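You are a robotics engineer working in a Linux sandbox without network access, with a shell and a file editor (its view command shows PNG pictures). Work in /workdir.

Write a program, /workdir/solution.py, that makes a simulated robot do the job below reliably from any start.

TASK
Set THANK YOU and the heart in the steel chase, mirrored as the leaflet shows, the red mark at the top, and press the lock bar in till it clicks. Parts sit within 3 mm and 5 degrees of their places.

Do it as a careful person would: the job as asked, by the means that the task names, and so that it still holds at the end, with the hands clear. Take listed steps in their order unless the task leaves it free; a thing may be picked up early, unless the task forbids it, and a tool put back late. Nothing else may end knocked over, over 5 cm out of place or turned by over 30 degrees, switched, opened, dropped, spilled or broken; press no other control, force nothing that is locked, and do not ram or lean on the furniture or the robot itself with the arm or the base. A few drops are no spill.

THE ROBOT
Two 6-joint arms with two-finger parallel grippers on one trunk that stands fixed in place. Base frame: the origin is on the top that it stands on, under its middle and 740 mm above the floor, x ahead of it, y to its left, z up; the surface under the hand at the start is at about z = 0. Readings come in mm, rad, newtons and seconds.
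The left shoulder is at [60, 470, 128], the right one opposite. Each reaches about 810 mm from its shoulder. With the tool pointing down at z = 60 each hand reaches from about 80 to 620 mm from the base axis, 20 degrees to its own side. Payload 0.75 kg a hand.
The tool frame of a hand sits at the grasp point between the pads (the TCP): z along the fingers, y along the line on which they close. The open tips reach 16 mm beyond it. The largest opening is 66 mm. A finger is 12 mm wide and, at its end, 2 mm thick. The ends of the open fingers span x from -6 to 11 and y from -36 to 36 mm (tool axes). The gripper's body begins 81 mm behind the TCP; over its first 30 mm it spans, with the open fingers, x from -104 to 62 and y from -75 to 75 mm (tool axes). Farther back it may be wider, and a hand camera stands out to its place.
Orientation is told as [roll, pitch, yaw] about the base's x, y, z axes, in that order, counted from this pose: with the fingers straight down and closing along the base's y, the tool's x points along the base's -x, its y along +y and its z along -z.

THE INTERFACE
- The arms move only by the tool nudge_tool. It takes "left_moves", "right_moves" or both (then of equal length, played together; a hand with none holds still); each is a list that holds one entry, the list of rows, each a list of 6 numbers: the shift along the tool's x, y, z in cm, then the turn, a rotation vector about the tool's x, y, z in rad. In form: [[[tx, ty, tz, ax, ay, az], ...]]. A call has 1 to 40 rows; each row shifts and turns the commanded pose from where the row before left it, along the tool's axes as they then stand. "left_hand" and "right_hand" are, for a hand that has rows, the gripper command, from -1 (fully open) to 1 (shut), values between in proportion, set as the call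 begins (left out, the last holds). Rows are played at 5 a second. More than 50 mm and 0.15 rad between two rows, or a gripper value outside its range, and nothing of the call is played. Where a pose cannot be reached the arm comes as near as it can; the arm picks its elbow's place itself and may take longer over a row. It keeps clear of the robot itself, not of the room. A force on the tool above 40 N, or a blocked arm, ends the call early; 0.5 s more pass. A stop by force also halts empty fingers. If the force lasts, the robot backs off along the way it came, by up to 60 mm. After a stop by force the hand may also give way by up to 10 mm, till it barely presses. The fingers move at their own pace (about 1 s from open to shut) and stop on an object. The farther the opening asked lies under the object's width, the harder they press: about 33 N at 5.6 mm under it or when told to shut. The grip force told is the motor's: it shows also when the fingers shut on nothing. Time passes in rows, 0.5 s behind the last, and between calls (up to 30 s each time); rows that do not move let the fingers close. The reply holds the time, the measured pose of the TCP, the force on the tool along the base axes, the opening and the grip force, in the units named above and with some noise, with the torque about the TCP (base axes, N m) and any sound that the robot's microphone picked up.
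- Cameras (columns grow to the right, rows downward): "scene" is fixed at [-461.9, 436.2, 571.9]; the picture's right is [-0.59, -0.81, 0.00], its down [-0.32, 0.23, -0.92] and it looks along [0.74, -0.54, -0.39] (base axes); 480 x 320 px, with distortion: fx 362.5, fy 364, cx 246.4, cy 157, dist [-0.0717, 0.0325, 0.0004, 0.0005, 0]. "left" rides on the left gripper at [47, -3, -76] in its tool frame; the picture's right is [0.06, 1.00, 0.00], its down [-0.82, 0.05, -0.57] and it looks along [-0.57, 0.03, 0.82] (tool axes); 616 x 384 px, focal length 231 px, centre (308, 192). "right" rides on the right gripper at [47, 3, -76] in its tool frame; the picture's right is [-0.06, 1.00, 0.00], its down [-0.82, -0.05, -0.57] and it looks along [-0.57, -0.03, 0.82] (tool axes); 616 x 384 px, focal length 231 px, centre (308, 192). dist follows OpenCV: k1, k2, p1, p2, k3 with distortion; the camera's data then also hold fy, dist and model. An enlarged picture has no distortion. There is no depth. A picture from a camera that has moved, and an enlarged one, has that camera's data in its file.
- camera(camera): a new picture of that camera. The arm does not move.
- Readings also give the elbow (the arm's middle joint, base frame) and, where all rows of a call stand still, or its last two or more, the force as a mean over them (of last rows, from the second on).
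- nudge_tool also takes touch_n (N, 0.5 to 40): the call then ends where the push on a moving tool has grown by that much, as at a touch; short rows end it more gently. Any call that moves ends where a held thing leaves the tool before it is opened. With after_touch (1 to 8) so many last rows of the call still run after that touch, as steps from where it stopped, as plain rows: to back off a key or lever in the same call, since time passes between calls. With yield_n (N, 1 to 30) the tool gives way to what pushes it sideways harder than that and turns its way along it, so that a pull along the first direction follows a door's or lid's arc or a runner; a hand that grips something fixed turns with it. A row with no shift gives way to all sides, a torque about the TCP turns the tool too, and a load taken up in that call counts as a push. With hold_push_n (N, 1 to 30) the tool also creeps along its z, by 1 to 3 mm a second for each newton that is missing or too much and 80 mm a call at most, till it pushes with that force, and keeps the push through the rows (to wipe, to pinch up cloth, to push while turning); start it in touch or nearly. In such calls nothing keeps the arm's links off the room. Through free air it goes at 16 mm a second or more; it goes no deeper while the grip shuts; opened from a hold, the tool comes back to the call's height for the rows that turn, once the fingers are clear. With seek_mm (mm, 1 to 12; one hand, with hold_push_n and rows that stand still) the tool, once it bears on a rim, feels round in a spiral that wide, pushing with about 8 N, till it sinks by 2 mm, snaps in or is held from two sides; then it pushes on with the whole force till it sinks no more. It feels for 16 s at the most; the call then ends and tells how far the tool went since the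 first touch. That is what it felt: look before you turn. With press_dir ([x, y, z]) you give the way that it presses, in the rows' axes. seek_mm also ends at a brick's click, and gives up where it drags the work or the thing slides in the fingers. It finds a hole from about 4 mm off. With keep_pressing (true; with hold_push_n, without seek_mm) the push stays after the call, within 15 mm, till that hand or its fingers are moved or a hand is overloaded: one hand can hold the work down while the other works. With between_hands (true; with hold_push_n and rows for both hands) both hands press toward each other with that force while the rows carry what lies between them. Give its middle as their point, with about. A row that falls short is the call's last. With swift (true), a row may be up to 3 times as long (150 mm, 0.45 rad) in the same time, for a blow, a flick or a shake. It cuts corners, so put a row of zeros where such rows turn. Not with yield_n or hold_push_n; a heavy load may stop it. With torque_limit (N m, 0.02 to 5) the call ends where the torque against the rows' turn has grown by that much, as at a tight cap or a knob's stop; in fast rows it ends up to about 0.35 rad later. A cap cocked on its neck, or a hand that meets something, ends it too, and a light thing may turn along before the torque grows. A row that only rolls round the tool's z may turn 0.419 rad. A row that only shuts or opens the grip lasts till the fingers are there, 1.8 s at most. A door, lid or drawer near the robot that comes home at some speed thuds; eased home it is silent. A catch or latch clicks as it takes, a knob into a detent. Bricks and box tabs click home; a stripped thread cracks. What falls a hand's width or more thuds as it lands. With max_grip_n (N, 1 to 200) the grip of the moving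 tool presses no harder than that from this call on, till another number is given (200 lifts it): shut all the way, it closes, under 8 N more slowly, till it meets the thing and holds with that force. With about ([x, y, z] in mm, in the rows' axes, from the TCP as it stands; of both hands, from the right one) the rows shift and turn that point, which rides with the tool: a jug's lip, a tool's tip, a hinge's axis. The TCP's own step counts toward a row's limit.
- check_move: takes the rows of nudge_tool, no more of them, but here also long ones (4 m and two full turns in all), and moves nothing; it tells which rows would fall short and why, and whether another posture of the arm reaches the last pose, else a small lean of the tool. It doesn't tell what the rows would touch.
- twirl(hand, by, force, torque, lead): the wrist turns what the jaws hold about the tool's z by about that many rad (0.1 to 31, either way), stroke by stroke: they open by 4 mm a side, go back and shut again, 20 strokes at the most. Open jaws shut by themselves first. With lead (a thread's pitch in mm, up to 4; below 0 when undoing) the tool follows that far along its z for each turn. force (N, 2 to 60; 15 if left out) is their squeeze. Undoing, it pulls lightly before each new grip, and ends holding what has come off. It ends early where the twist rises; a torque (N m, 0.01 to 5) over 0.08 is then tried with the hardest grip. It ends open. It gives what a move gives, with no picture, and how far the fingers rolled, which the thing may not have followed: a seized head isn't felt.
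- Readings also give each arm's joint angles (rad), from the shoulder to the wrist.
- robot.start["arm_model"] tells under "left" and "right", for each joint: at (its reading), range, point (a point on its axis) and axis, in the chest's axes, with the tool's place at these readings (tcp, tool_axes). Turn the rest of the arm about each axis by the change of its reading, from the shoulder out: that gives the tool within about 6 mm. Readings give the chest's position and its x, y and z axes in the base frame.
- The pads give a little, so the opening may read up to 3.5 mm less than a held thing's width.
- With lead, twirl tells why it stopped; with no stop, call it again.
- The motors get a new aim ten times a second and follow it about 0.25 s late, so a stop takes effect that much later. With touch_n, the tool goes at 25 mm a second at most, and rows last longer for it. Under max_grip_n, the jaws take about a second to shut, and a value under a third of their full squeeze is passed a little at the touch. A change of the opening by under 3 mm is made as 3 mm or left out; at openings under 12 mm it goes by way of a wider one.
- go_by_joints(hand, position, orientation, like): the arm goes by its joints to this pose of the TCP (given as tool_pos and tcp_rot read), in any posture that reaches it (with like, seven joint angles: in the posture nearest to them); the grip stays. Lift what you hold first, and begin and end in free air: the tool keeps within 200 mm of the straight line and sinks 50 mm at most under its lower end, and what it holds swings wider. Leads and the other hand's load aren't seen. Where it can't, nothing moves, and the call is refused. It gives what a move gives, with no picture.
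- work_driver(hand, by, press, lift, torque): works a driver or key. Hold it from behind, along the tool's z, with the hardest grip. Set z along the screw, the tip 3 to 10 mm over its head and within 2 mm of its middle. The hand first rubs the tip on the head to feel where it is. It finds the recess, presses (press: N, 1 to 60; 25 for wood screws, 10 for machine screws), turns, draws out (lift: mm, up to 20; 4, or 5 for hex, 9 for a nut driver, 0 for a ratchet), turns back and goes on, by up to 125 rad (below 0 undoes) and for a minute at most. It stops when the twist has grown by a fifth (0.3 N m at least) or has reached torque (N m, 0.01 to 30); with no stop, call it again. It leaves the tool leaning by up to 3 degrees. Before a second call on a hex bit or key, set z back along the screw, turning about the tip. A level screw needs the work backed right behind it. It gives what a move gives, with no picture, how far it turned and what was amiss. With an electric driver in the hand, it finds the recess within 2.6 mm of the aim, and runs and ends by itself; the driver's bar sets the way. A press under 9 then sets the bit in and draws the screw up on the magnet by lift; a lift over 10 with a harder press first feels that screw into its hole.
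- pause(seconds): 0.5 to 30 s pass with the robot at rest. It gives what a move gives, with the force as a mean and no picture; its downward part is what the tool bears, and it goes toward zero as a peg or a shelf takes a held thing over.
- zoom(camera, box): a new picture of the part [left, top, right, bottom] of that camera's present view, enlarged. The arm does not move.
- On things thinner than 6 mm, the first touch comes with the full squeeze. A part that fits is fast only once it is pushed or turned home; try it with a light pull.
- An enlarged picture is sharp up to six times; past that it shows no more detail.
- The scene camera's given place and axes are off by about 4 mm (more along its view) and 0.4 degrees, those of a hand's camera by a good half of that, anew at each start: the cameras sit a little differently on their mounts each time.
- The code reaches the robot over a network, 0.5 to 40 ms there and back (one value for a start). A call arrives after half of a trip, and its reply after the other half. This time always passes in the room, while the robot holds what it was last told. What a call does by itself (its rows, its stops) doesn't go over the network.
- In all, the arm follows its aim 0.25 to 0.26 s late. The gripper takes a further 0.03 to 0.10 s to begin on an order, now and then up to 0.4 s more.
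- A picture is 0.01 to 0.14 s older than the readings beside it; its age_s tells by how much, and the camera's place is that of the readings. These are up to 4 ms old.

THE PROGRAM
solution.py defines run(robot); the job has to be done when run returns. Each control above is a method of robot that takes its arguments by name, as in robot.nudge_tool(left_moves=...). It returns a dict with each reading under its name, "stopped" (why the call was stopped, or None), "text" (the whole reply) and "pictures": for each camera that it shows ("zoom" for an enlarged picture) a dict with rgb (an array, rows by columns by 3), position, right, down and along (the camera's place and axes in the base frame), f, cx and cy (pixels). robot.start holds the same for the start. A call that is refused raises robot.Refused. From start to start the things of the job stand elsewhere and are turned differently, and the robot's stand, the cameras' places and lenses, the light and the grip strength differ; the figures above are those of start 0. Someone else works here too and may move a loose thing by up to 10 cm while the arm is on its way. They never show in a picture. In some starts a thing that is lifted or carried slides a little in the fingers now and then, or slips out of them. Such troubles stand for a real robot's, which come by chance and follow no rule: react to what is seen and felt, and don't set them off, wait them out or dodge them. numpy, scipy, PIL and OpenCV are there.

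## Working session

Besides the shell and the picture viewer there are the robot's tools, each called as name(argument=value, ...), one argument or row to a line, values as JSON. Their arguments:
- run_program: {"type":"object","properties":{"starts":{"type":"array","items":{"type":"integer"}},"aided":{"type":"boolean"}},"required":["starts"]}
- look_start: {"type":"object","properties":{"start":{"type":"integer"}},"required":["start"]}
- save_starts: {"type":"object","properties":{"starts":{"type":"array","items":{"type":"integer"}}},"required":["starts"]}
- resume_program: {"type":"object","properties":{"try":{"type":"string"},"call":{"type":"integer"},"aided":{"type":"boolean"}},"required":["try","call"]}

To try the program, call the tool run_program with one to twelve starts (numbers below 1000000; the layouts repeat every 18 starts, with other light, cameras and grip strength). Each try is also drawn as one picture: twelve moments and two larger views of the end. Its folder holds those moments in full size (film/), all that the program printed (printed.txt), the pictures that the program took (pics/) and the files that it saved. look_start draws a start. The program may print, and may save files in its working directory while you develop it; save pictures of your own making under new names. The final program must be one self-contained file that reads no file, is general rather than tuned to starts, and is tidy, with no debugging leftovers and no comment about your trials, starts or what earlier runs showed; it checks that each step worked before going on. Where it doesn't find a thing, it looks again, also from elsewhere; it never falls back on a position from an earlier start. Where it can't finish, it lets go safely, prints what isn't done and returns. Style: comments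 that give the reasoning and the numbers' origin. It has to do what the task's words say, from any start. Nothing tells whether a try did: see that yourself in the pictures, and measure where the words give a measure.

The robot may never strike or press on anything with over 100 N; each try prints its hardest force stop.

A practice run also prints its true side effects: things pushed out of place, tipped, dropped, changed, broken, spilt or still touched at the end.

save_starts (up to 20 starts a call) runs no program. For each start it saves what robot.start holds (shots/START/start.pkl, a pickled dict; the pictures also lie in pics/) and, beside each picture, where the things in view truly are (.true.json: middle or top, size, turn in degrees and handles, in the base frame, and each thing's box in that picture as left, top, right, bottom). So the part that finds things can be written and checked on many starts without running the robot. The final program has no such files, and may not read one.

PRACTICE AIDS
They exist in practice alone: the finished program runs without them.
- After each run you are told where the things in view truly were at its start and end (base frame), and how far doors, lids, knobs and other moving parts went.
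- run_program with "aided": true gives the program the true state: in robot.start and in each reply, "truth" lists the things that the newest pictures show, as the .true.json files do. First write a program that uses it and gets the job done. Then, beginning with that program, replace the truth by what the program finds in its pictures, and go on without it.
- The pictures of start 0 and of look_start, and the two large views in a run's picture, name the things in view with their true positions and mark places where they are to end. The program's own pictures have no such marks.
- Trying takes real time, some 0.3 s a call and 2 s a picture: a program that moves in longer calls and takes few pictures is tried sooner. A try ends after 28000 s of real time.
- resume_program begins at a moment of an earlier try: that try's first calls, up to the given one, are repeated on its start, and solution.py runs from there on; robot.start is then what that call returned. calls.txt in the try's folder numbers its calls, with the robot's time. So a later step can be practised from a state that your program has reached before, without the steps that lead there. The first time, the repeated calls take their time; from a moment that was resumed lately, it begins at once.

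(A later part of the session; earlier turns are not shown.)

```bash
cd /workdir && wc -l src/*.py dev/hook.py && cat mk.sh && cat src/70_job.py
```

```text
   70 src/10_frames.py
  203 src/20_shapes.py
  390 src/30_vision.py
  323 src/40_kin.py
  144 src/50_plan.py
  268 src/60_bench.py
  314 src/70_job.py
  104 dev/hook.py
 1816 total
#!/bin/sh
cd /workdir; cat src/*.py dev/hook.py "$@" > solution.py; python3 -m pyflakes solution.py 2>/dev/null; python3 -c "import ast;ast.parse(open('solution.py').read())"


# ----------------------------------------------------------------------------
# The job.
# ----------------------------------------------------------------------------

class Job(Bench):
    """Sets the parts one by one, each step chosen from what was last seen and felt."""

    def __init__(self, robot):
        super().__init__(robot)
        self.presses = 0                    # on the lock bar since it was last taken

    @property
    def due(self):
        return next((part for part in PARTS if part not in self.set), None)

    def plan(self, part, holds, rest):
        """Straight into the chase if the part is due and that is easy, else upright onto a stage.

        rest is how the part lies. If no hand can stand it up from there, it is first laid on its
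        side elsewhere.
        """
        things = self.fixtures + self.things(part)
        around = [thing for thing in things if thing[0] is not CHASE and thing[0] not in self.set]
        stages = self.fixtures[1][1] @ STAGES
        every = [(0, arm, grasp) for arm in self.arms for grasp in grasps_of(part)]
        plan = plan_direct(part, holds * (part is self.due and not self.blockers(part)), self.chase, around)
        if plan.cost > 5:
            finals = [plan_direct(part, [hold], self.chase, self.fixtures)[:3] for hold in every]
            staged = plan_staged(part, holds, np.eye(4), [hold for hold in finals if hold[0] < 12],
                                 stages, things)
            plan = plan if plan.cost < staged.cost + 3 else staged
        if plan.cost > 12 and rest[2, 2] < 0.5:
            for side in [rest] if rest[2, 2] > -0.5 else frame(turn(90 * DEG * np.array([X, -X, Y, -Y]))):
                slanted = [hold for hold in every
                           if max(lean_of(hold[2]), lean_of(side @ hold[2])) < 50 * DEG]
                laid = plan_staged(part, holds, side, slanted, stages, things)
                plan = min(plan, laid._replace(cost=laid.cost + 6), key=lambda plan: plan.cost)
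        return plan

    def plan_pick(self, part, play, change=0.3):
        """The plan for a loose part, with the fingers play mm wider than it as they come down.

        change is the cost of bringing in the other arm.
        """
        pose, holds = self.loose[part], []
        # Heights are 3 mm unsure from afar; what counts is the hand's height over the part's foot.
        sunk = min(room(apply(pose, part.corners), self.fixtures), 0)
        things = [(shape, shift(sunk * Z) @ at) for shape, at in self.fixtures] + self.things(part)
        for grasp in grasps_of(part):
            for arm in self.arms * int(lean_of(pose @ grasp) < 70 * DEG):
                cost = effort(arm, (pose @ grasp)[None], grasp_width(part, grasp) + play, things)[0]
                if cost < np.inf:
                    holds.append((cost + change * (arm is not self.working), arm, grasp))
        return self.plan(part, holds, frame(levelled(part, pose)[:3, :3]))

    def blockers(self, but):
        """Loose parts that lie in or on the chase."""
        cavity = [(Shape("cavity", [((-60, -54, 0), (60, 54, 99))], 1), self.chase)]
        return [part for part, pose in self.loose.items() if part is not but
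                and room(apply(pose, part.edges[:, :3]), cavity) < 0]

    def choose(self):
        """The part to take next, with its plan and the fingers' play.

        That is the part that is due, unless another lies in the chase or hems it in.
        """
        due = self.due
        neighbours = sorted((norm(pose[:3, 3] - self.loose[due][:3, 3]), part.name, part)
                            for part, pose in self.loose.items() if part is not due)
        for part in (self.blockers(due) or [due]) + [part for far, _, part in neighbours if far < 110]:
            for play in (14, 7):
                plan = self.plan_pick(part, play)
                if plan.cost < np.inf:
                    return part, plan, play
        raise Unfinished(f"no hand can take the {due.name} from where it lies")

    def pick(self):
        """Take the next part, unless a closer look shows that it has to be planned anew."""
        part, plan, play = self.choose()
        arm, aimed = plan.arm, self.loose[part] @ plan.grasp
        if not self.look_closely(part, arm, aimed):
            if part in self.loose:
                arm.shun(aimed)
        elif near_place(part, inv(self.chase) @ self.loose[part]) and not self.presses:
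            self.set[part] = inv(self.chase) @ self.loose.pop(part)
        else:
            plan = self.plan_pick(part, play, change=2)
            if plan.arm is arm and norm(gap(aimed, self.loose[part] @ plan.grasp)[:3]) < 40:
                if not self.take(part, arm, plan.grasp, play):
                    arm.shun(self.loose[part] @ plan.grasp)

    def take(self, part, arm, grasp, play):
        """Come down round the part, shut the fingers and lift it; tells whether that worked."""
        width = grasp_width(part, grasp)
        self.travel(arm, shift(22 * Z) @ self.loose[part] @ grasp, opening=width + play, within=3)
        # A last look, with the fingertips just over the part: it may have been moved.
        fit = track(arm.picture(), part, self.loose[part], spread(2, 2), self.things(part))
        if fit.score < 0.5:
            return False
        self.loose[part], tool = fit.pose, fit.pose @ grasp
        arm.arrive(shift(17 * Z) @ tool, within=play / 8)
        arm.go(tool, pace=8)
        if norm(gap(arm.pose, tool)[:3]) > 5:           # a finger has met something
            return False
        arm.arrive(tool)
        arm.grip(0)
        if abs(arm.opening - width) > 4:
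            arm.grip(max(width, arm.opening) + play)
            return False
        self.held, self.grasp, self.presses = part, inv(self.loose.pop(part)) @ arm.pose, 0
        arm.go(shift(20 * Z) @ arm.aim, pace=10)
        return True

    def see_held(self, arm):
        """Measure the grasp, and tell how far it was off: the part may slide in the fingers."""
        pic, before = arm.picture(), self.grasp
        tool = pic.pose @ inv(arm.mount())
        for mm, deg in ((2, 3), (5, 15)):
            fit = track(pic, self.held, tool @ inv(before), spread((mm, 1, mm), (1.5, deg, 2), tool[:3, :3]))
            if fit.score > 0.55:
                self.grasp = inv(fit.pose) @ tool
                break
        step = gap(inv(before), inv(self.grasp))
        return pic, norm(step[:3]) > 4 or norm(step[3:]) > 5 * DEG

    def release(self, arm, play):
        """Open by play mm and draw back; returns the part's pose as it was let go."""
        pose, opening = arm.pose @ inv(self.grasp), arm.opening + play
        self.held = None
        arm.grip(opening)
        arm.go(shift(30 * Z) @ arm.aim, pace=15)
        return pose

    def deliver(self):
        """Take the held part to the chase, or to a stage where it can be taken better."""
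        arm, part = self.working, self.held
        rest = frame(levelled(part, arm.pose @ inv(self.grasp))[:3, :3])
        plan = self.plan(part, [(0, arm, self.grasp)], rest)
        if plan.final:
            self.set_in(arm, plan.goal)
        elif plan.cost < np.inf:
            self.travel(arm, shift(14 * Z) @ plan.goal @ self.grasp, within=3)
            pic, slid = self.see_held(arm)
            self.notice(pic)
            if not slid and room(apply(plan.goal, part.edges[:, :3]), self.things()) > 8:
                self.put_down(arm)
        else:
            self.put_down(arm)

    def put_down(self, arm):
        """Lower the held part to 1.5 mm over what is under it, and let go."""
        part, drops = self.held, np.arange(0, 150, 0.5)
        poses = shift(np.outer(-drops, Z)) @ arm.aim
        points = np.vstack([apply(inv(self.grasp), np.vstack([part.corners, part.edges[::3, :3]])),
                            hand_points(arm.opening)])
        free = room(apply(poses, points), self.fixtures + self.things())
        arm.arrive(poses[np.argmax(free < 1.5)], pace=8)
        self.loose[part] = levelled(part, self.release(arm, 12))

    def way_in(self, part):
        """Offsets from the part's place (x, y, z in mm and a tilt about y) that lead it home.

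        The arm is too soft to hit gaps of 1 mm, so the part comes down 4 mm short and is pushed
        against its neighbours, 2.5 mm beyond where it meets them. The first offset is free.
        """
        x, y = np.min([np.zeros(6)] + [misfit(*entry) for entry in self.set.items()], axis=0)[:2] - 4
        push = 3.7
        if part is SPACER:      # one end first; the fingers need 13 mm between it and the row
            return [(-3.5, y - 9, 11, 5), (3, y - 9, 11, 5), (3, y - 9, 2, 0), (2, y - 9, -0.5, 0)]
        if part is LOCK:        # over the rim against the row, then one end first
            return [(-3.5, y, 18, 4), (-3.5, push, 18, 4), (-3.5, push, 11, 4), (3, push, 11, 4),
                    (3, push, 4, 0), (2, 2.5, 0.5, 0)]
        if part.name in ("K", "heart"):     # the last of a row meets its neighbour over the rim
            return [(x, y, 16, 0), (push, y, 16, 0), (push, y, 2.5, 0), (push, push, 2.5, 0),
                    (2.5, 2.5, -0.5, 0)]
        return [(x, y, 3, 0), (push, push, 3, 0), (2.5, 2.5, -0.5, 0)]

    def set_in(self, arm, place):
        part = self.held
        offsets = np.array(self.way_in(part), float)
        way = shift(place[:3, 3] + offsets[:, :3]) @ spin(Y, offsets[:, 3] * DEG) @ frame(place[:3, :3])
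        above = shift((FACE + 12 - offsets[0, 2]) * Z) @ way[0]
        for again in (False, True):
            self.travel(arm, self.chase @ above @ self.grasp, within=3)
            pic, slid = self.see_held(arm)
            if slid:
                return
            self.calibration.loosen_chase(0.3, 0.1)
            hiding = self.things(CHASE) + [(part, pic.pose @ inv(arm.mount()) @ inv(self.grasp))]
            if self.calibration.see_chase(arm, pic, hiding) or again:
                break
            self.see_forme()
        tools = self.chase @ way @ self.grasp
        arm.arrive(shift(-6 * Z) @ self.chase @ above @ self.grasp)
        for i, tool in enumerate(tools):
            arm.go(tool, pace=3 if i else 8)
            # Friction holds it up by 4 mm at most; higher, it stands on the rim or a neighbour.
            if gap(tool, arm.pose)[2] > (6 if i < len(tools) - 1 else 4.5):
                arm.go(shift(25 * Z) @ arm.aim, pace=10)
                return
        self.set[part] = inv(self.chase) @ self.release(arm, 7)
        self.check()

    def fingertips(self, point):
        """The arm and tool pose that put upright fingertips, side by side along the rows, there."""
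        rots = self.chase[:3, :3] @ turn(np.outer((90 * DEG, -90 * DEG), Z)) @ TOOL_DOWN
        tools = frame(rots, apply(self.chase, [point]) - rots @ TIP)
        return min(((effort(arm, tool[None], 40, self.fixtures)[0], arm, tool)
                    for arm in self.arms for tool in tools), key=lambda way: way[0])[1:]

    def push_spacer(self):
        """Two fingertips 40 mm apart keep it square as they push it and the row above it home."""
        # The fingers' narrow sides meet the spacer's edge 7 mm from the middle of their tips.
        arm, touch = self.fingertips(self.set[SPACER][:3, 3] + (0, -9 - 7, 7))
        along, way = self.chase[:3, 1], 1 - misfit(SPACER, self.set[SPACER])[1]
        self.travel(arm, shift(22 * Z - 5 * along) @ touch, opening=40)
        arm.arrive(shift(-5 * along) @ touch, pace=10)
        arm.go(shift((way + 4) * along) @ touch, pace=4)
        self.set[SPACER] = shift(way * Y) @ self.set[SPACER]
        back = shift((way - 5) * along) @ touch
        arm.go(back, shift(30 * Z) @ back, pace=15)
        self.check()

    def press_lock(self):
        """Press on the handle, harder and harder till the catch is heard."""
        arm, touch = self.fingertips(self.set[LOCK][:3, 3] + LOCK.size[2] * Z)
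        self.travel(arm, shift(16 * Z) @ touch, opening=14)
        arm.go(shift(4 * Z) @ touch, pace=5)
        for newtons in (12, 20, 30):
            if not self.clicked:
                arm.press(hold_push_n=newtons)
        if not self.clicked:        # beyond 30 N only the command's depth presses; 40 N stop it
            arm.press(depth=20)
        self.presses += 1
        self.check()
        if self.presses > 1 and not self.clicked and LOCK in self.set:      # put it in anew
            self.loose[LOCK] = self.chase @ self.set.pop(LOCK)

    @property
    def clicked(self):
        """Whether the lock bar's catch has been heard; after that, nothing may be pulled at."""
        return any(arm.clicked for arm in self.arms)

    def recover(self):
        """After a stop: feel whether the part is still held; if not, it lies somewhere below."""
        arm = self.working
        if self.held:
            self.near = arm.pose[:3, 3] * (1, 1, 0) + 20 * Z
            arm.play([], rest=5)
            if abs(arm.opening - grasp_width(self.held, self.grasp)) > 4:
                self.held = None
                self.check()

    def step(self):
        """Do the next thing; returns True when there is nothing more to do."""
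        if self.held:
            self.deliver()
        elif self.clicked:
            return True
        elif self.missing:
            self.locate()
        elif SPACER in self.set and misfit(SPACER, self.set[SPACER])[1] < -3:
            self.push_spacer()
        elif self.due:
            self.pick()
        else:
            self.press_lock()
        return False

    def work(self):
        self.get_bearings()
        halted = False
        for _ in range(120):        # a smooth job takes about 30 steps
            try:
                if halted:
                    self.recover()
                halted = False
                if self.step():
                    return
            except Halted:
                halted = True
        raise Unfinished("too many attempts")

    def withdraw(self):
        """Put down what is held and take the hands out of the way."""
        for _ in range(3):
            try:
                if self.held:
                    self.put_down(self.working)
                if self.working:
                    self.park(self.working)
                return
            except (Halted, Unfinished):
                continue

    def undone(self):
        """What the last look didn't find within the task's 3 mm and 5 degrees, and the click."""
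        steps = {part: misfit(part, pose) for part, pose in self.set.items()}
        return ([f"the {part.name} isn't seen at its place" for part in PARTS if part not in steps
                 or norm(steps[part][:2]) > 3 or norm(steps[part][3:]) > 5 * DEG]
                + ["the lock bar hasn't clicked"] * (not self.clicked))


def run(robot):
    job = Job(robot)
    try:
        job.work()
    except (Unfinished, Halted, robot.Refused) as reason:
        print(f"Stopped: {reason}")
    job.withdraw()
    undone = job.undone()
    print("Not done: " + "; ".join(undone) if undone else "The type is set and the lock bar has clicked.")
```

```bash
cd /workdir && cat src/10_frames.py src/20_shapes.py src/40_kin.py
```

```text
import re
from collections import namedtuple

import cv2
import numpy as np
from scipy.spatial.transform import Rotation

# ----------------------------------------------------------------------------
# Frames. A pose is a 4 x 4 matrix (mm); most helpers also take stacks of them.
# ----------------------------------------------------------------------------

X, Y, Z = np.eye(3)
DEG = np.pi / 180


def frame(rot=np.eye(3), pos=(0, 0, 0)):
    rot, pos = np.asarray(rot, float), np.asarray(pos, float)
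    pose = np.zeros(np.broadcast_shapes(rot.shape[:-2], pos.shape[:-1]) + (4, 4))
    pose[..., :3, :3], pose[..., :3, 3], pose[..., 3, 3] = rot, pos, 1
    return pose


def turn(vec):
    """Rotation matrix of a rotation vector."""
    vec = np.asarray(vec, float)
    return Rotation.from_rotvec(vec.reshape(-1, 3)).as_matrix().reshape(vec.shape + (3,))


def spin(axis, angle):
    """The pose that turns by the angle about the axis."""
    return frame(turn(np.multiply.outer(angle, axis)))


def shift(vec):
    return frame(pos=vec)


def apply(pose, points):
    """Points (n x 3) of the pose's own frame, in the frame outside."""
    return np.asarray(points) @ pose[..., :3, :3].swapaxes(-1, -2) + pose[..., None, :3, 3]


def nudged(pose, step):
    """The pose shifted by step[:3] and turned in place by step[3:], both in outer axes."""
    return frame(turn(step[..., 3:]) @ pose[..., :3, :3], pose[..., :3, 3] + step[..., :3])


def gap(start, end):
    """The step that nudges start into end."""
    rot = Rotation.from_matrix(end[..., :3, :3] @ start[..., :3, :3].swapaxes(-1, -2))
    return np.concatenate([end[..., :3, 3] - start[..., :3, 3], rot.as_rotvec()], -1)


def squared(rot):
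    """The rotation matrix nearest to one that is rounded or estimated."""
    u, _, v = np.linalg.svd(rot)
    return u @ v


def unit(vec):
    return vec / norm(vec, axis=-1, keepdims=True)


def spread(mm, deg, axes=np.eye(3)):
    """Covariance of a step, from its standard deviations along and about the axes."""
    root = np.kron(np.eye(2), axes) * np.r_[np.ones(3) * mm, np.ones(3) * deg * DEG]
    return root @ root.T


inv, norm = np.linalg.inv, np.linalg.norm


# ----------------------------------------------------------------------------
# The kit. All sizes are in mm, measured in enlarged hand-camera pictures.
# A part's frame lies in the middle of its foot: x along its row, y toward the
# top of the print, z up. The chase's frame has the same axes, y to the red mark.
# ----------------------------------------------------------------------------

FLOOR, RIM = 6.0, 17.0            # the chase's floor and rim above its foot
INSIDE = (56.2, 50.1)             # half of its cavity
OUTSIDE = (72.0, 66.0)
BODY, FACE = 21.5, 23.3           # a block's wooden body and the top of its raised type
BOARD = 9.0                       # the board's thickness; the bench is at z = 0

PIXELS_PER_MM = 10                # of the drawings of the type


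def corners(low, high):
    return np.array([[x, y, z] for x in (low[0], high[0]) for y in (low[1], high[1])
                     for z in (low[2], high[2])], float)


def rectangle(x0, x1, y0, y1):
    return [(x0, y0), (x1, y0), (x1, y1), (x0, y1)]


def mirrored(half):
    return half + [(-x, y) for x, y in half[::-1]]


def arc(radius, centre_y, first, last):
    angles = np.linspace(first, last, 19) * DEG
    return list(zip(radius * np.cos(angles), centre_y + radius * np.sin(angles)))


def heart_outline():
    """The usual heart curve, scaled to the type's 33 x 28 mm."""
    t = np.linspace(0, 2 * np.pi, 90)
    y = 13 * np.cos(t) - 5 * np.cos(2 * t) - 2 * np.cos(3 * t) - np.cos(4 * t)
    return list(zip(16.6 * np.sin(t) ** 3, np.interp(y, (y.min(), y.max()), (-14, 14))))


# Each block's width and the outlines of its type as seen from above (so mirrored);
# a second outline is a hole.
TYPE = {
    "T": (19.0, [mirrored([(7, 14), (7, 9.4), (2.3, 9.4), (2.3, -14)])]),
    "H": (22.0, [mirrored([(4.2, 2.85), (4.2, 14), (8.8, 14), (8.8, -14), (4.2, -14),
                           (4.2, -1.75)])]),
    "A": (25.0, [mirrored([(2.4, 14), (10.3, -11.8), (10.3, -14), (6.2, -14), (4.4, -8.4)]),
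                 [(0, 5.6), (2.9, -3.8), (-2.9, -3.8)]]),
    "N": (23.0, [[(-9.3, 14), (-9.3, -14), (-4.6, -14), (4.7, 3.8), (4.7, -14), (9.3, -14),
                  (9.3, 14), (4.6, 14), (-4.7, -3.8), (-4.7, 14)]]),
    "K": (21.0, [[(-8.4, 14), (-0.6, 2), (-8.4, -13.2), (-8.4, -14), (-3.6, -14), (2.4, -2.4),
                  (3.7, -4), (3.7, -14), (8.3, -14), (8.3, 14), (3.7, 14), (3.7, 4), (-3, 14)]]),
    "Y": (24.0, [mirrored([(0, 4.2), (5.2, 14), (9.9, 14), (9.9, 12.8), (2.3, -1.6),
                           (2.3, -14)])]),
    "O": (23.5, [arc(r, 4.45, 0, 180) + arc(r, -4.45, 180, 360) for r in (9.55, 4.95)]),
    "U": (20.5, [[(-8.1, 14)] + arc(8.1, -5.9, 180, 360) + [(8.1, 14), (3.5, 14)]
                 + arc(3.5, -5.9, 360, 180) + [(-3.5, 14)]]),
    "heart": (42.0, [heart_outline()]),
}


Ink = namedtuple("Ink", "centre root grid drawing")


class Shape:
    """A thing's solid boxes, and points along the edges that a camera may see of it."""

    def __init__(self, name, boxes, spacing):
        self.name, self.spacing = name, spacing
        self.boxes = np.array(boxes, float).reshape(-1, 2, 3)
        self.corners = np.array([corners(*box) for box in self.boxes]).reshape(-1, 3)
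        self.edges = np.zeros((0, 14))

    def add_edge(self, start, end, face_a, face_b, both=False, dark=0, least=1):
        """An edge shows when either of its faces is turned to the camera (or both are).

        dark is 1 where the picture is darker to the edge's left, as seen from above.
        """
        start, end = np.array(start, float), np.array(end, float)
        count = max(least, round(norm(end - start) / self.spacing))
        points = start + np.outer((np.arange(count) + 0.5) / count, end - start)
        rest = np.r_[unit(end - start), face_a, face_b, both, dark]
        self.edges = np.vstack([self.edges, np.c_[points, np.tile(rest, (count, 1))]])

    def add_box_edges(self, box):
        """A bar's short edges alone tell its length and so its distance: they get extra points."""
        for along in range(3):
            a, b = (along + 1) % 3, (along + 2) % 3
            for i in (0, 1):
                for j in (0, 1):
                    ends = box.copy()
                    ends[:, a], ends[:, b] = box[i, a], box[j, b]
                    self.add_edge(*ends, np.eye(3)[a] * (2 * i - 1), np.eye(3)[b] * (2 * j - 1),
                                  least=14)

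    def add_flat(self, outline, height):
        for start, end in zip(outline, outline[1:] + outline[:1]):
            self.add_edge((*start, height), (*end, height), Z, Z)


class Part(Shape):
    """A loose part with its place in the chase (two, if half a turn leaves it the same).

    hold is the height above its foot at which the fingertips take it to set it there.
    """

    def __init__(self, name, boxes, spacing, place, reversible, hold):
        super().__init__(name, boxes, spacing)
        self.places = shift((*place, FLOOR)) @ spin(Z, np.pi * np.arange(1 + reversible))
        self.hold = hold
        self.size = np.ptp(self.corners, axis=0)
        self.middle = Z * self.size[2] / 2
        self.ink = None
        self.body = Shape(name, boxes, spacing)         # the same without its type
        for box in self.boxes:
            self.body.add_box_edges(box)
        self.edges = self.body.edges

    def add_type(self, outlines):
        """The type's walls are as dark as its top: a wall in view moves the edge to its foot."""
        drawing = np.zeros((40 * PIXELS_PER_MM, 50 * PIXELS_PER_MM), np.uint8)
        for hole, outline in enumerate(outlines):
            outline = np.array(outline, float)
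            cv2.fillPoly(drawing, [np.round((outline + (25, 20)) * PIXELS_PER_MM).astype(int)],
                         1 - hole)
            if (cv2.contourArea(outline.astype(np.float32), True) < 0) != hole:
                outline = outline[::-1]
            for start, end in zip(outline, np.roll(outline, -1, 0)):
                if norm(end - start) > 0.5:
                    wall = np.cross(np.r_[unit(end - start), 0], Z)
                    self.add_edge((*start, BODY), (*end, BODY), Z, wall, True, 1)
                    self.add_edge((*start, FACE), (*end, FACE), Z, -wall, True, 1)
        # For naming a dark blot: the type's centre and spread, and a 1.5 mm grid over the
        # block's top.
        inked = np.argwhere(drawing)[:, ::-1] / PIXELS_PER_MM - (25, 20)
        half = self.size[0] / 2 - 0.8
        grid = np.mgrid[-half:half:complex(0, round(half / 0.75)), -15.2:15.2:21j].reshape(2, -1).T
        self.ink = Ink(inked.mean(0), np.linalg.cholesky(np.cov(inked.T)), grid,
                       cv2.GaussianBlur(drawing.astype(np.float32), (0, 0), 0.5 * PIXELS_PER_MM))

    def ink_at(self, points):
        """The share of ink at these points (x, y) of the block's top."""
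        return sample(self.ink.drawing, (points + (25, 20)) * PIXELS_PER_MM)


def make_row(names, y):
    """Mirrored, a row reads from the right: its first block stands at +x. Rows are 110 long."""
    parts, x = [], 55.0
    for name in names:
        width, outlines = TYPE[name]
        # The fingertips stay clear of the rim and of the spacer, 11 and 13 mm over the floor.
        part = Part(name, [((-width / 2, -16, 0), (width / 2, 16, BODY))], 1.5,
                    (x - width / 2, y), name in "NO", 14.5)
        part.add_type(outlines)
        parts.append(part)
        x -= width
    return parts


def make_chase():
    (ix, iy), (ox, oy) = INSIDE, OUTSIDE
    chase = Shape("chase", [((-ox, -oy, 0), (ox, oy, FLOOR)),
                            ((-ox, -oy, 0), (-ix, oy, RIM)), ((ix, -oy, 0), (ox, oy, RIM)),
                            ((-ox, -oy, 0), (ox, -iy, RIM)), ((-ox, iy, 0), (ox, oy, RIM))], 3.0)
    chase.add_flat(rectangle(-ox, ox, -oy, oy), RIM)
    chase.add_flat(rectangle(-56.5, 56.5, -50.15, 50.15), RIM)    # a small bevel widens it
    chase.add_flat(rectangle(-20.2, 20.2, 51.9, 64.2), RIM)       # the red mark
    chase.add_flat([(-5.8, 53.6), (5.8, 53.6), (0, 63)], RIM)     # its white arrow
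    return chase


class Fingers(Shape):
    """The fingertips' outline in the tool's frame, as the hand's own camera sees it."""

    def __init__(self, opening):
        super().__init__("fingers", [], 1.5)
        for side in (1, -1):
            line = np.array([(-10, 2.3, -9), (-1.25, -0.17, 15.8), (8.8, -0.17, 16),
                             (8.8, 1.4, 16), (12.6, 10.6, -4)])
            line[:, 1] = side * (line[:, 1] + opening / 2)
            for start, end in zip(line, line[1:]):
                self.add_edge(start, end, -Z, -Z)


def finger_hull(opening, side):
    """Corners of one finger, from its tip to 75 mm behind it, in the tool's frame."""
    points = np.array([(-1.3, 0, 16), (8.8, 0, 16), (-1.3, 1.6, 16), (8.8, 1.6, 16),
                       (-28, 7, -59), (23, 7, -59), (-28, 37, -59), (23, 37, -59)], float)
    points[:, 1] = side * (points[:, 1] + opening / 2)
    return points


# From the red mark down, 32 + 18 + 32 + 16 mm lie in the 100 mm of the cavity.
CHASE = make_chase()
SPACER = Part("spacer", [((-55.5, -9, 0), (55.5, 9, 13))], 3.5, (0, 8), True, 7.0)
# The brass bar's rounded edges make it look 0.8 mm narrower than its 16 mm.
LOCK = Part("lock bar", [((-55.5, -7.6, 0), (55.5, 7.6, 11)), ((-15.8, -5.7, 11), (15.8, 5.7, 37.7))],
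            3.5, (0, -41), True, 25.5)
# In the leaflet's order.
PARTS = make_row("THANK", 33) + [SPACER] + make_row(["Y", "O", "U", "heart"], -17) + [LOCK]
BLOCKS = [part for part in PARTS if part.ink]


# ----------------------------------------------------------------------------
# The arms. Lengths and ranges are those of robot.start["arm_model"]; the six
# angles are waist, shoulder, elbow, forearm roll, wrist pitch and wrist roll.
# ----------------------------------------------------------------------------

UPPER_ARM, FOREARM, HAND = np.array([60.0, 0, 300]), 300.0, 199.8
UPPER, CRANK = norm(UPPER_ARM), np.arctan2(60, 300)
TOOL_DOWN = np.diag([-1.0, 1, -1])      # the tool's axes at roll, pitch and yaw 0


def forward(shoulder, q):
    upper = shift(shoulder) @ spin(Z, q[..., 0]) @ spin(Y, q[..., 1]) @ shift(UPPER_ARM)
    wrist = upper @ spin(Y, q[..., 2]) @ shift(FOREARM * Z)
    return wrist @ spin(Z, q[..., 3]) @ spin(Y, q[..., 4]) @ spin(Z, q[..., 5]) @ shift(HAND * Z)


def backward(shoulder, pose):
    """Joint angles, elbow up, for a tool pose; out of reach the elbow comes out straight."""
    wrist = pose[..., :3, 3] - HAND * pose[..., :3, 2] - shoulder
    waist = np.arctan2(wrist[..., 1], wrist[..., 0])
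    cosine = ((wrist ** 2).sum(-1) - UPPER ** 2 - FOREARM ** 2) / (2 * UPPER * FOREARM)
    bend = np.arccos(np.clip(cosine, -1, 1))
    lift = (np.arctan2(norm(wrist[..., :2], axis=-1), wrist[..., 2]) - CRANK
            - np.arctan2(FOREARM * np.sin(bend), UPPER + FOREARM * np.cos(bend)))
    hand = spin(Y, -lift - bend - CRANK) @ spin(Z, -waist) @ pose
    return np.stack([waist, lift, bend + CRANK, np.arctan2(hand[..., 1, 2], hand[..., 0, 2]),
                     np.arccos(np.clip(hand[..., 2, 2], -1, 1)),
                     np.arctan2(hand[..., 2, 1], -hand[..., 2, 0])], -1)


def levers(q):
    """How far (m) the wrist stands out from the shoulder and from the elbow."""
    fore = FOREARM * np.sin(q[..., 1] + q[..., 2])
    return (UPPER * np.sin(q[..., 1] + CRANK) + fore) / 1000, fore / 1000


class Halted(Exception):
    """A move was cut short, so what follows it must be planned anew."""


class Unfinished(Exception):
    """The job can't be carried on."""


class Arm:
    """One arm with its camera, moved in true poses although its motors read and follow badly."""

    def __init__(self, robot, side):
        self.robot, self.side, self.reply = robot, side, robot.start
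        self.shoulder = np.add(robot.start["arm_model"][side]["point"][1],
                               robot.start["chest position"])
        self.given_mount = inv(self.read_pose()) @ camera_pose(robot.start["pictures"][side])
        # What the pictures teach: six joint offsets, the sag of shoulder and elbow for each
        # metre of lever, and the camera's true seat on its mount.
        self.errors = np.zeros(14)
        self.goal = self.motors()           # the joint angles last aimed at
        self.command = None                 # the commanded pose; None while it isn't known
        self.drag = np.zeros(6)             # each joint's last direction, from -1 to 1
        self.trim = np.zeros(6)             # what corrections have added to the command
        self.learnt = np.zeros((2, 6))      # this arm's own lag: its middle and half its width
        self.shunned = []                   # joint angles at which something failed
        self.clicked = False                # whether a catch was heard while it moved

    def order(self, control, **arguments):
        self.reply = getattr(self.robot, control)(**arguments)
        self.clicked |= bool(re.search("heard:.*(snap|click)", self.reply["text"]))

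    def read(self, name):
        return self.reply[f"{self.side}_{name}"]

    def read_pose(self):
        rot = Rotation.from_euler("xyz", self.read("tcp_rot")).as_matrix()
        return frame(rot @ TOOL_DOWN, self.read("tool_pos"))

    def motors(self):
        return backward(self.shoulder, self.read_pose())

    @staticmethod
    def offsets(q, errors):
        sag = np.stack(levers(q), -1) * errors[..., 6:8]
        return errors[..., :6] + sag @ np.eye(6)[1:3]

    def pose_at(self, q, errors=None):
        """The true tool pose at these motor angles."""
        return forward(self.shoulder, q + self.offsets(q, self.errors if errors is None else errors))

    def motors_for(self, pose):
        q = backward(self.shoulder, pose)
        return q - self.offsets(q - self.errors[:6], self.errors)

    def mount(self, errors=None):
        """The camera's true pose in the tool's frame."""
        return nudged(self.given_mount, (self.errors if errors is None else errors)[..., 8:])

    @property
    def pose(self):
        return self.pose_at(self.motors())

    @property
    def aim(self):
        return self.pose_at(self.goal)

    @property
    def opening(self):
        return self.read("gripper_width")

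    def strain(self, pose):
        """What a tool pose costs: infinite out of range, more as the arm nears full stretch."""
        q = self.motors_for(pose)
        stretch = norm(pose[..., :3, 3] - HAND * pose[..., :3, 2] - self.shoulder, axis=-1)
        # The ranges are cut by about 0.1 rad, which leaves room for the lag and for corrections.
        fine = ((q > (-2.0, -1.2, 0.55, -1.6, 0.4, -2.85))
                & (q < (2.0, 1.12, 2.75, 1.6, 2.1, 2.85))).all(-1)
        fine &= norm(pose[..., :2, 3] - self.shoulder[:2], axis=-1) > 150
        cost = (np.maximum(stretch - 530, 0) / 35) ** 2 + np.maximum(abs(q[..., 5]) - 2.5, 0) * 3
        for other in self.shunned:
            cost = cost + 8 * (abs(q - other).max(-1) < 0.15)
        return np.where(fine, cost, np.inf)

    def shun(self, pose):
        """Something failed at this tool pose, so for a while prefer other ways."""
        self.shunned = self.shunned[-7:] + [self.motors_for(pose)]

    def lag(self, q, drag):
        """How far (rad) each joint rests behind its command after moving in direction drag.

        Fitted to free moves to and fro: the shoulder, which bears the most, lags by up to 25 mm.
        """
        lever = levers(q)[0]
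        middle = np.array([0, -50 * lever, -6, 0, -2, 0]) / 1000 + self.learnt[0]
        width = np.array([2, 11 + 19 * lever, 7, 2, 3, 3]) / 1000 + self.learnt[1]
        return middle + width * drag

    def play(self, angles, opening=None, rest=2):
        """Send the joints through these angles, one set a row, with their lag made up for."""
        if self.command is None:
            self.anchor()
        commands = [self.command]
        for q in angles:
            self.drag = np.clip(self.drag + (q - self.goal) / 0.0015, -1, 1)
            self.trim *= np.exp(-abs(q - self.goal)[:3].max() / 0.15)
            self.goal = q
            commands.append(forward(self.shoulder, q + self.lag(q, self.drag) + self.trim))
        self.command = commands[-1]
        rows = as_rows(commands) + [[0.0] * 6] * rest
        grip = {} if opening is None else {f"{self.side}_hand": max(1 - float(opening) / 33, -1)}
        for first in range(0, len(rows), 40):
            self.order("nudge_tool", **{f"{self.side}_moves": [rows[first:first + 40]]}, **grip)
            if self.reply["stopped"]:
                self.shun(self.aim)
                self.command, self.goal = None, self.motors()
                raise Halted(self.reply["stopped"])

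    def anchor(self):
        """Rows are relative, so make the command known: give one pose outright, a little higher."""
        before, here = self.motors(), self.read_pose()
        inward = unit((self.shoulder - here[:3, 3]) * (1, 1, 0))
        for step in (25 * Z, 25 * Z + 15 * inward, 40 * Z + 40 * inward):
            pose = shift(step) @ here
            angles = Rotation.from_matrix(pose[:3, :3] @ TOOL_DOWN).as_euler("xyz")
            try:
                self.order("go_by_joints", hand=self.side, position=pose[:3, 3].tolist(),
                           orientation=angles.tolist(), like=self.read("joint angles"))
            except self.robot.Refused:
                continue
            self.goal = self.motors()
            if self.reply["stopped"]:
                raise Halted(self.reply["stopped"])
            self.command, self.drag, self.trim = pose, np.sign(self.goal - before), np.zeros(6)
            return
        raise Unfinished(f"the {self.side} arm can't get away from where it stands")

    def between(self, start, end, count):
        """Poses on the straight line; the hand turns the way its joints can, however far."""
        poses = self.pose_at(np.linspace(*self.motors_for(np.array([start, end])), count + 1))
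        poses[:, :3, 3] = np.linspace(start[:3, 3], end[:3, 3], count + 1)
        return poses[1:]

    def go(self, *poses, pace=35.0, opening=None, rest=2):
        """Move through the poses, by at most pace mm and 0.13 rad a row."""
        if self.command is None:
            self.anchor()
        angles, start = [], self.aim
        for end in poses:
            swing = norm(np.diff(self.motors_for(np.array([start, end])), axis=0))
            count = int(max(norm(gap(start, end)[:3]) / pace, swing / 0.13)) + 1
            angles += list(self.motors_for(self.between(start, end, count)))
            start = end
        self.play(angles, opening, rest)

    def arrive(self, *poses, within=1.5, **options):
        """Go, then correct by the readings till the tool is within so many mm. Free air only.

        What is missed after a long move teaches the lag, and after a step back its width.
        """
        before = self.motors()
        self.go(*poses, **options)
        miss = np.clip(self.goal - self.motors(), -0.01, 0.01) * (abs(self.goal - before) > 0.02)
        self.learn(0.1 * miss, 0.1 * miss * self.drag)
        for _ in range(3):
            error = gap(self.pose, self.aim)
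            if norm(error[:3]) < within and norm(error[3:]) < within * DEG:
                break
            miss, drag = np.clip(self.goal - self.motors(), -0.02, 0.02), self.drag
            self.drag = np.clip(drag + miss / 0.0012, -1, 1)
            self.trim += 0.7 * miss
            self.play([self.goal])
            left = np.clip(self.goal - self.motors() - 0.3 * miss, -0.01, 0.01)
            self.learn(np.zeros(6), 0.12 * left * (self.drag - drag))

    def learn(self, middle, width):
        """Amend the lag for later moves, leaving the present command as it is."""
        self.learnt += (middle, width)
        self.trim -= middle + width * self.drag

    def grip(self, opening):
        """Open to so many mm, or shut; the fingers take a second for their whole stroke."""
        self.play([], opening, rest=3 + int(abs(opening - self.opening) / 13))

    def press(self, depth=0.0, **options):
        """Bear down along the fingers for three seconds, going depth mm on with the command."""
        rows = [[0, 0, depth / 150, 0, 0, 0]] * 15
        self.order("nudge_tool", **{f"{self.side}_moves": [rows]}, **options)
        self.command, self.goal = None, self.motors()

    def picture(self, target=None, span=None):
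        """A picture, enlarged to show span mm from top to bottom round the target, if given."""
        if target is None:
            data = self.robot.camera(camera=self.side)["pictures"][self.side]
        else:
            whole = self.robot.start["pictures"][self.side]
            size = np.array(whole["rgb"].shape[1::-1])
            local = apply(inv(self.pose @ self.mount()), [target])[0]
            part = size * np.clip(span * whole["f"] / local[2] / size[1], 1 / 5, 1)
            corner = np.clip(local[:2] / local[2] * whole["f"] + (size - part) / 2, 0, size - part)
            box = np.round(np.r_[corner, corner + part]).astype(int).tolist()
            data = self.robot.zoom(camera=self.side, box=box)["pictures"]["zoom"]
        # The arm creeps, so the picture's own data tell best where the motors stood.
        q = backward(self.shoulder, camera_pose(data) @ inv(self.given_mount))
        tool = self.pose_at(q)
        return Picture(data, q, tool @ self.mount(),
                       [apply(tool, finger_hull(self.opening, side)) for side in (1, -1)])


def camera_pose(data):
    return frame(squared(np.c_[data["right"], data["down"], data["along"]]), data["position"])


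def as_rows(poses):
    """Rows for nudge_tool that lead through the poses; a turn too large for one row is split."""
    rows = []
    for start, end in zip(poses, poses[1:]):
        step = gap(start, end)
        count = int(max(norm(step[:3]) / 49, norm(step[3:]) / 0.148)) + 1
        for pose in nudged(start, np.outer(np.arange(count) / count, step)):
            rows.append(np.r_[step[:3] @ pose[:3, :3] / 10, step[3:] @ pose[:3, :3]] / count)
    return [row.tolist() for row in rows]


class Calibration:
    """A Kalman filter over both arms' errors and the chase's pose.

    The readings are off by up to 11 mm and 4 degrees, nearly all of it fixed joint offsets.
    Views of the level chase from several sides reveal them, and each later view keeps the
    estimate true where the work is being done.
    """

    def __init__(self, arms):
        self.state = np.zeros(34)
        self.slots = {arm: slice(6 + 14 * i, 20 + 14 * i) for i, arm in enumerate(arms)}
        for arm, slot in self.slots.items():
            arm.errors = self.state[slot]
        one_arm = np.r_[[0.025] * 3, [0.035] * 3, [0.02] * 2, [3.0] * 3, [0.005] * 3]
        self.cov = np.diag(np.r_[np.zeros(6), one_arm, one_arm] ** 2)
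        self.first_chase = None

    def start_chase(self, pose):
        """Begin anew from a rough pose of the chase, which lies level on the board."""
        self.first_chase = shift((*pose[:2, 3], BOARD)) @ spin(Z, np.arctan2(pose[1, 0], pose[0, 0]))
        self.state[:6], self.cov[:6], self.cov[:, :6] = 0, 0, 0
        self.cov[:6, :6] = spread((10, 10, 0.7), (0.05, 0.05, 3))

    def loosen_chase(self, mm, deg):
        """The chase lies loose, and may have slid by about so much."""
        self.cov[:6, :6] += spread((mm, mm, 0), (0, 0, deg))

    @property
    def chase(self):
        return nudged(self.first_chase, self.state[:6])

    def update(self, arm, pic, shape, seen_from_camera, others=()):
        """Fit a shape whose pose in the camera follows from the state, and learn from it."""
        poses = pic.pose @ seen_from_camera(self.state + np.eye(35, 34, -1) * 1e-5)
        slopes = gap(poses[0], poses[1:]).T / 1e-5
        cov = slopes @ self.cov @ slopes.T + spread(0.25, 0.1)
        fit = track(pic, shape, poses[0], cov, others)
        step = gap(poses[0], fit.pose)
        # A view of few edges scores low; that will do where it only confirms the estimate.
        if fit.score < (0.4 if norm(step[:3]) < 1.2 else 0.55) or step @ inv(cov) @ step > 60:
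            return False
        gain = self.cov @ slopes.T @ inv(cov)
        self.state += gain @ step
        self.cov += gain @ (fit.cov - cov) @ gain.T
        pic.pose = arm.pose_at(pic.motors) @ arm.mount()
        return True

    def see_fingers(self, arm, pic):
        """The fingertips in the picture tell where the camera sits."""
        return self.update(arm, pic, Fingers(arm.opening),
                           lambda states: inv(arm.mount(states[:, self.slots[arm]])))

    def see_chase(self, arm, pic, others=()):
        def seen_from_camera(states):
            errors = states[:, self.slots[arm]]
            camera = arm.pose_at(pic.motors, errors) @ arm.mount(errors)
            return inv(camera) @ nudged(self.first_chase, states[:, :6])

        # The offsets wander a little with posture and load.
        joints = np.arange(34)[self.slots[arm]][:6]
        self.cov[joints, joints] += 0.0007 ** 2
        return self.update(arm, pic, CHASE, seen_from_camera, others)
```

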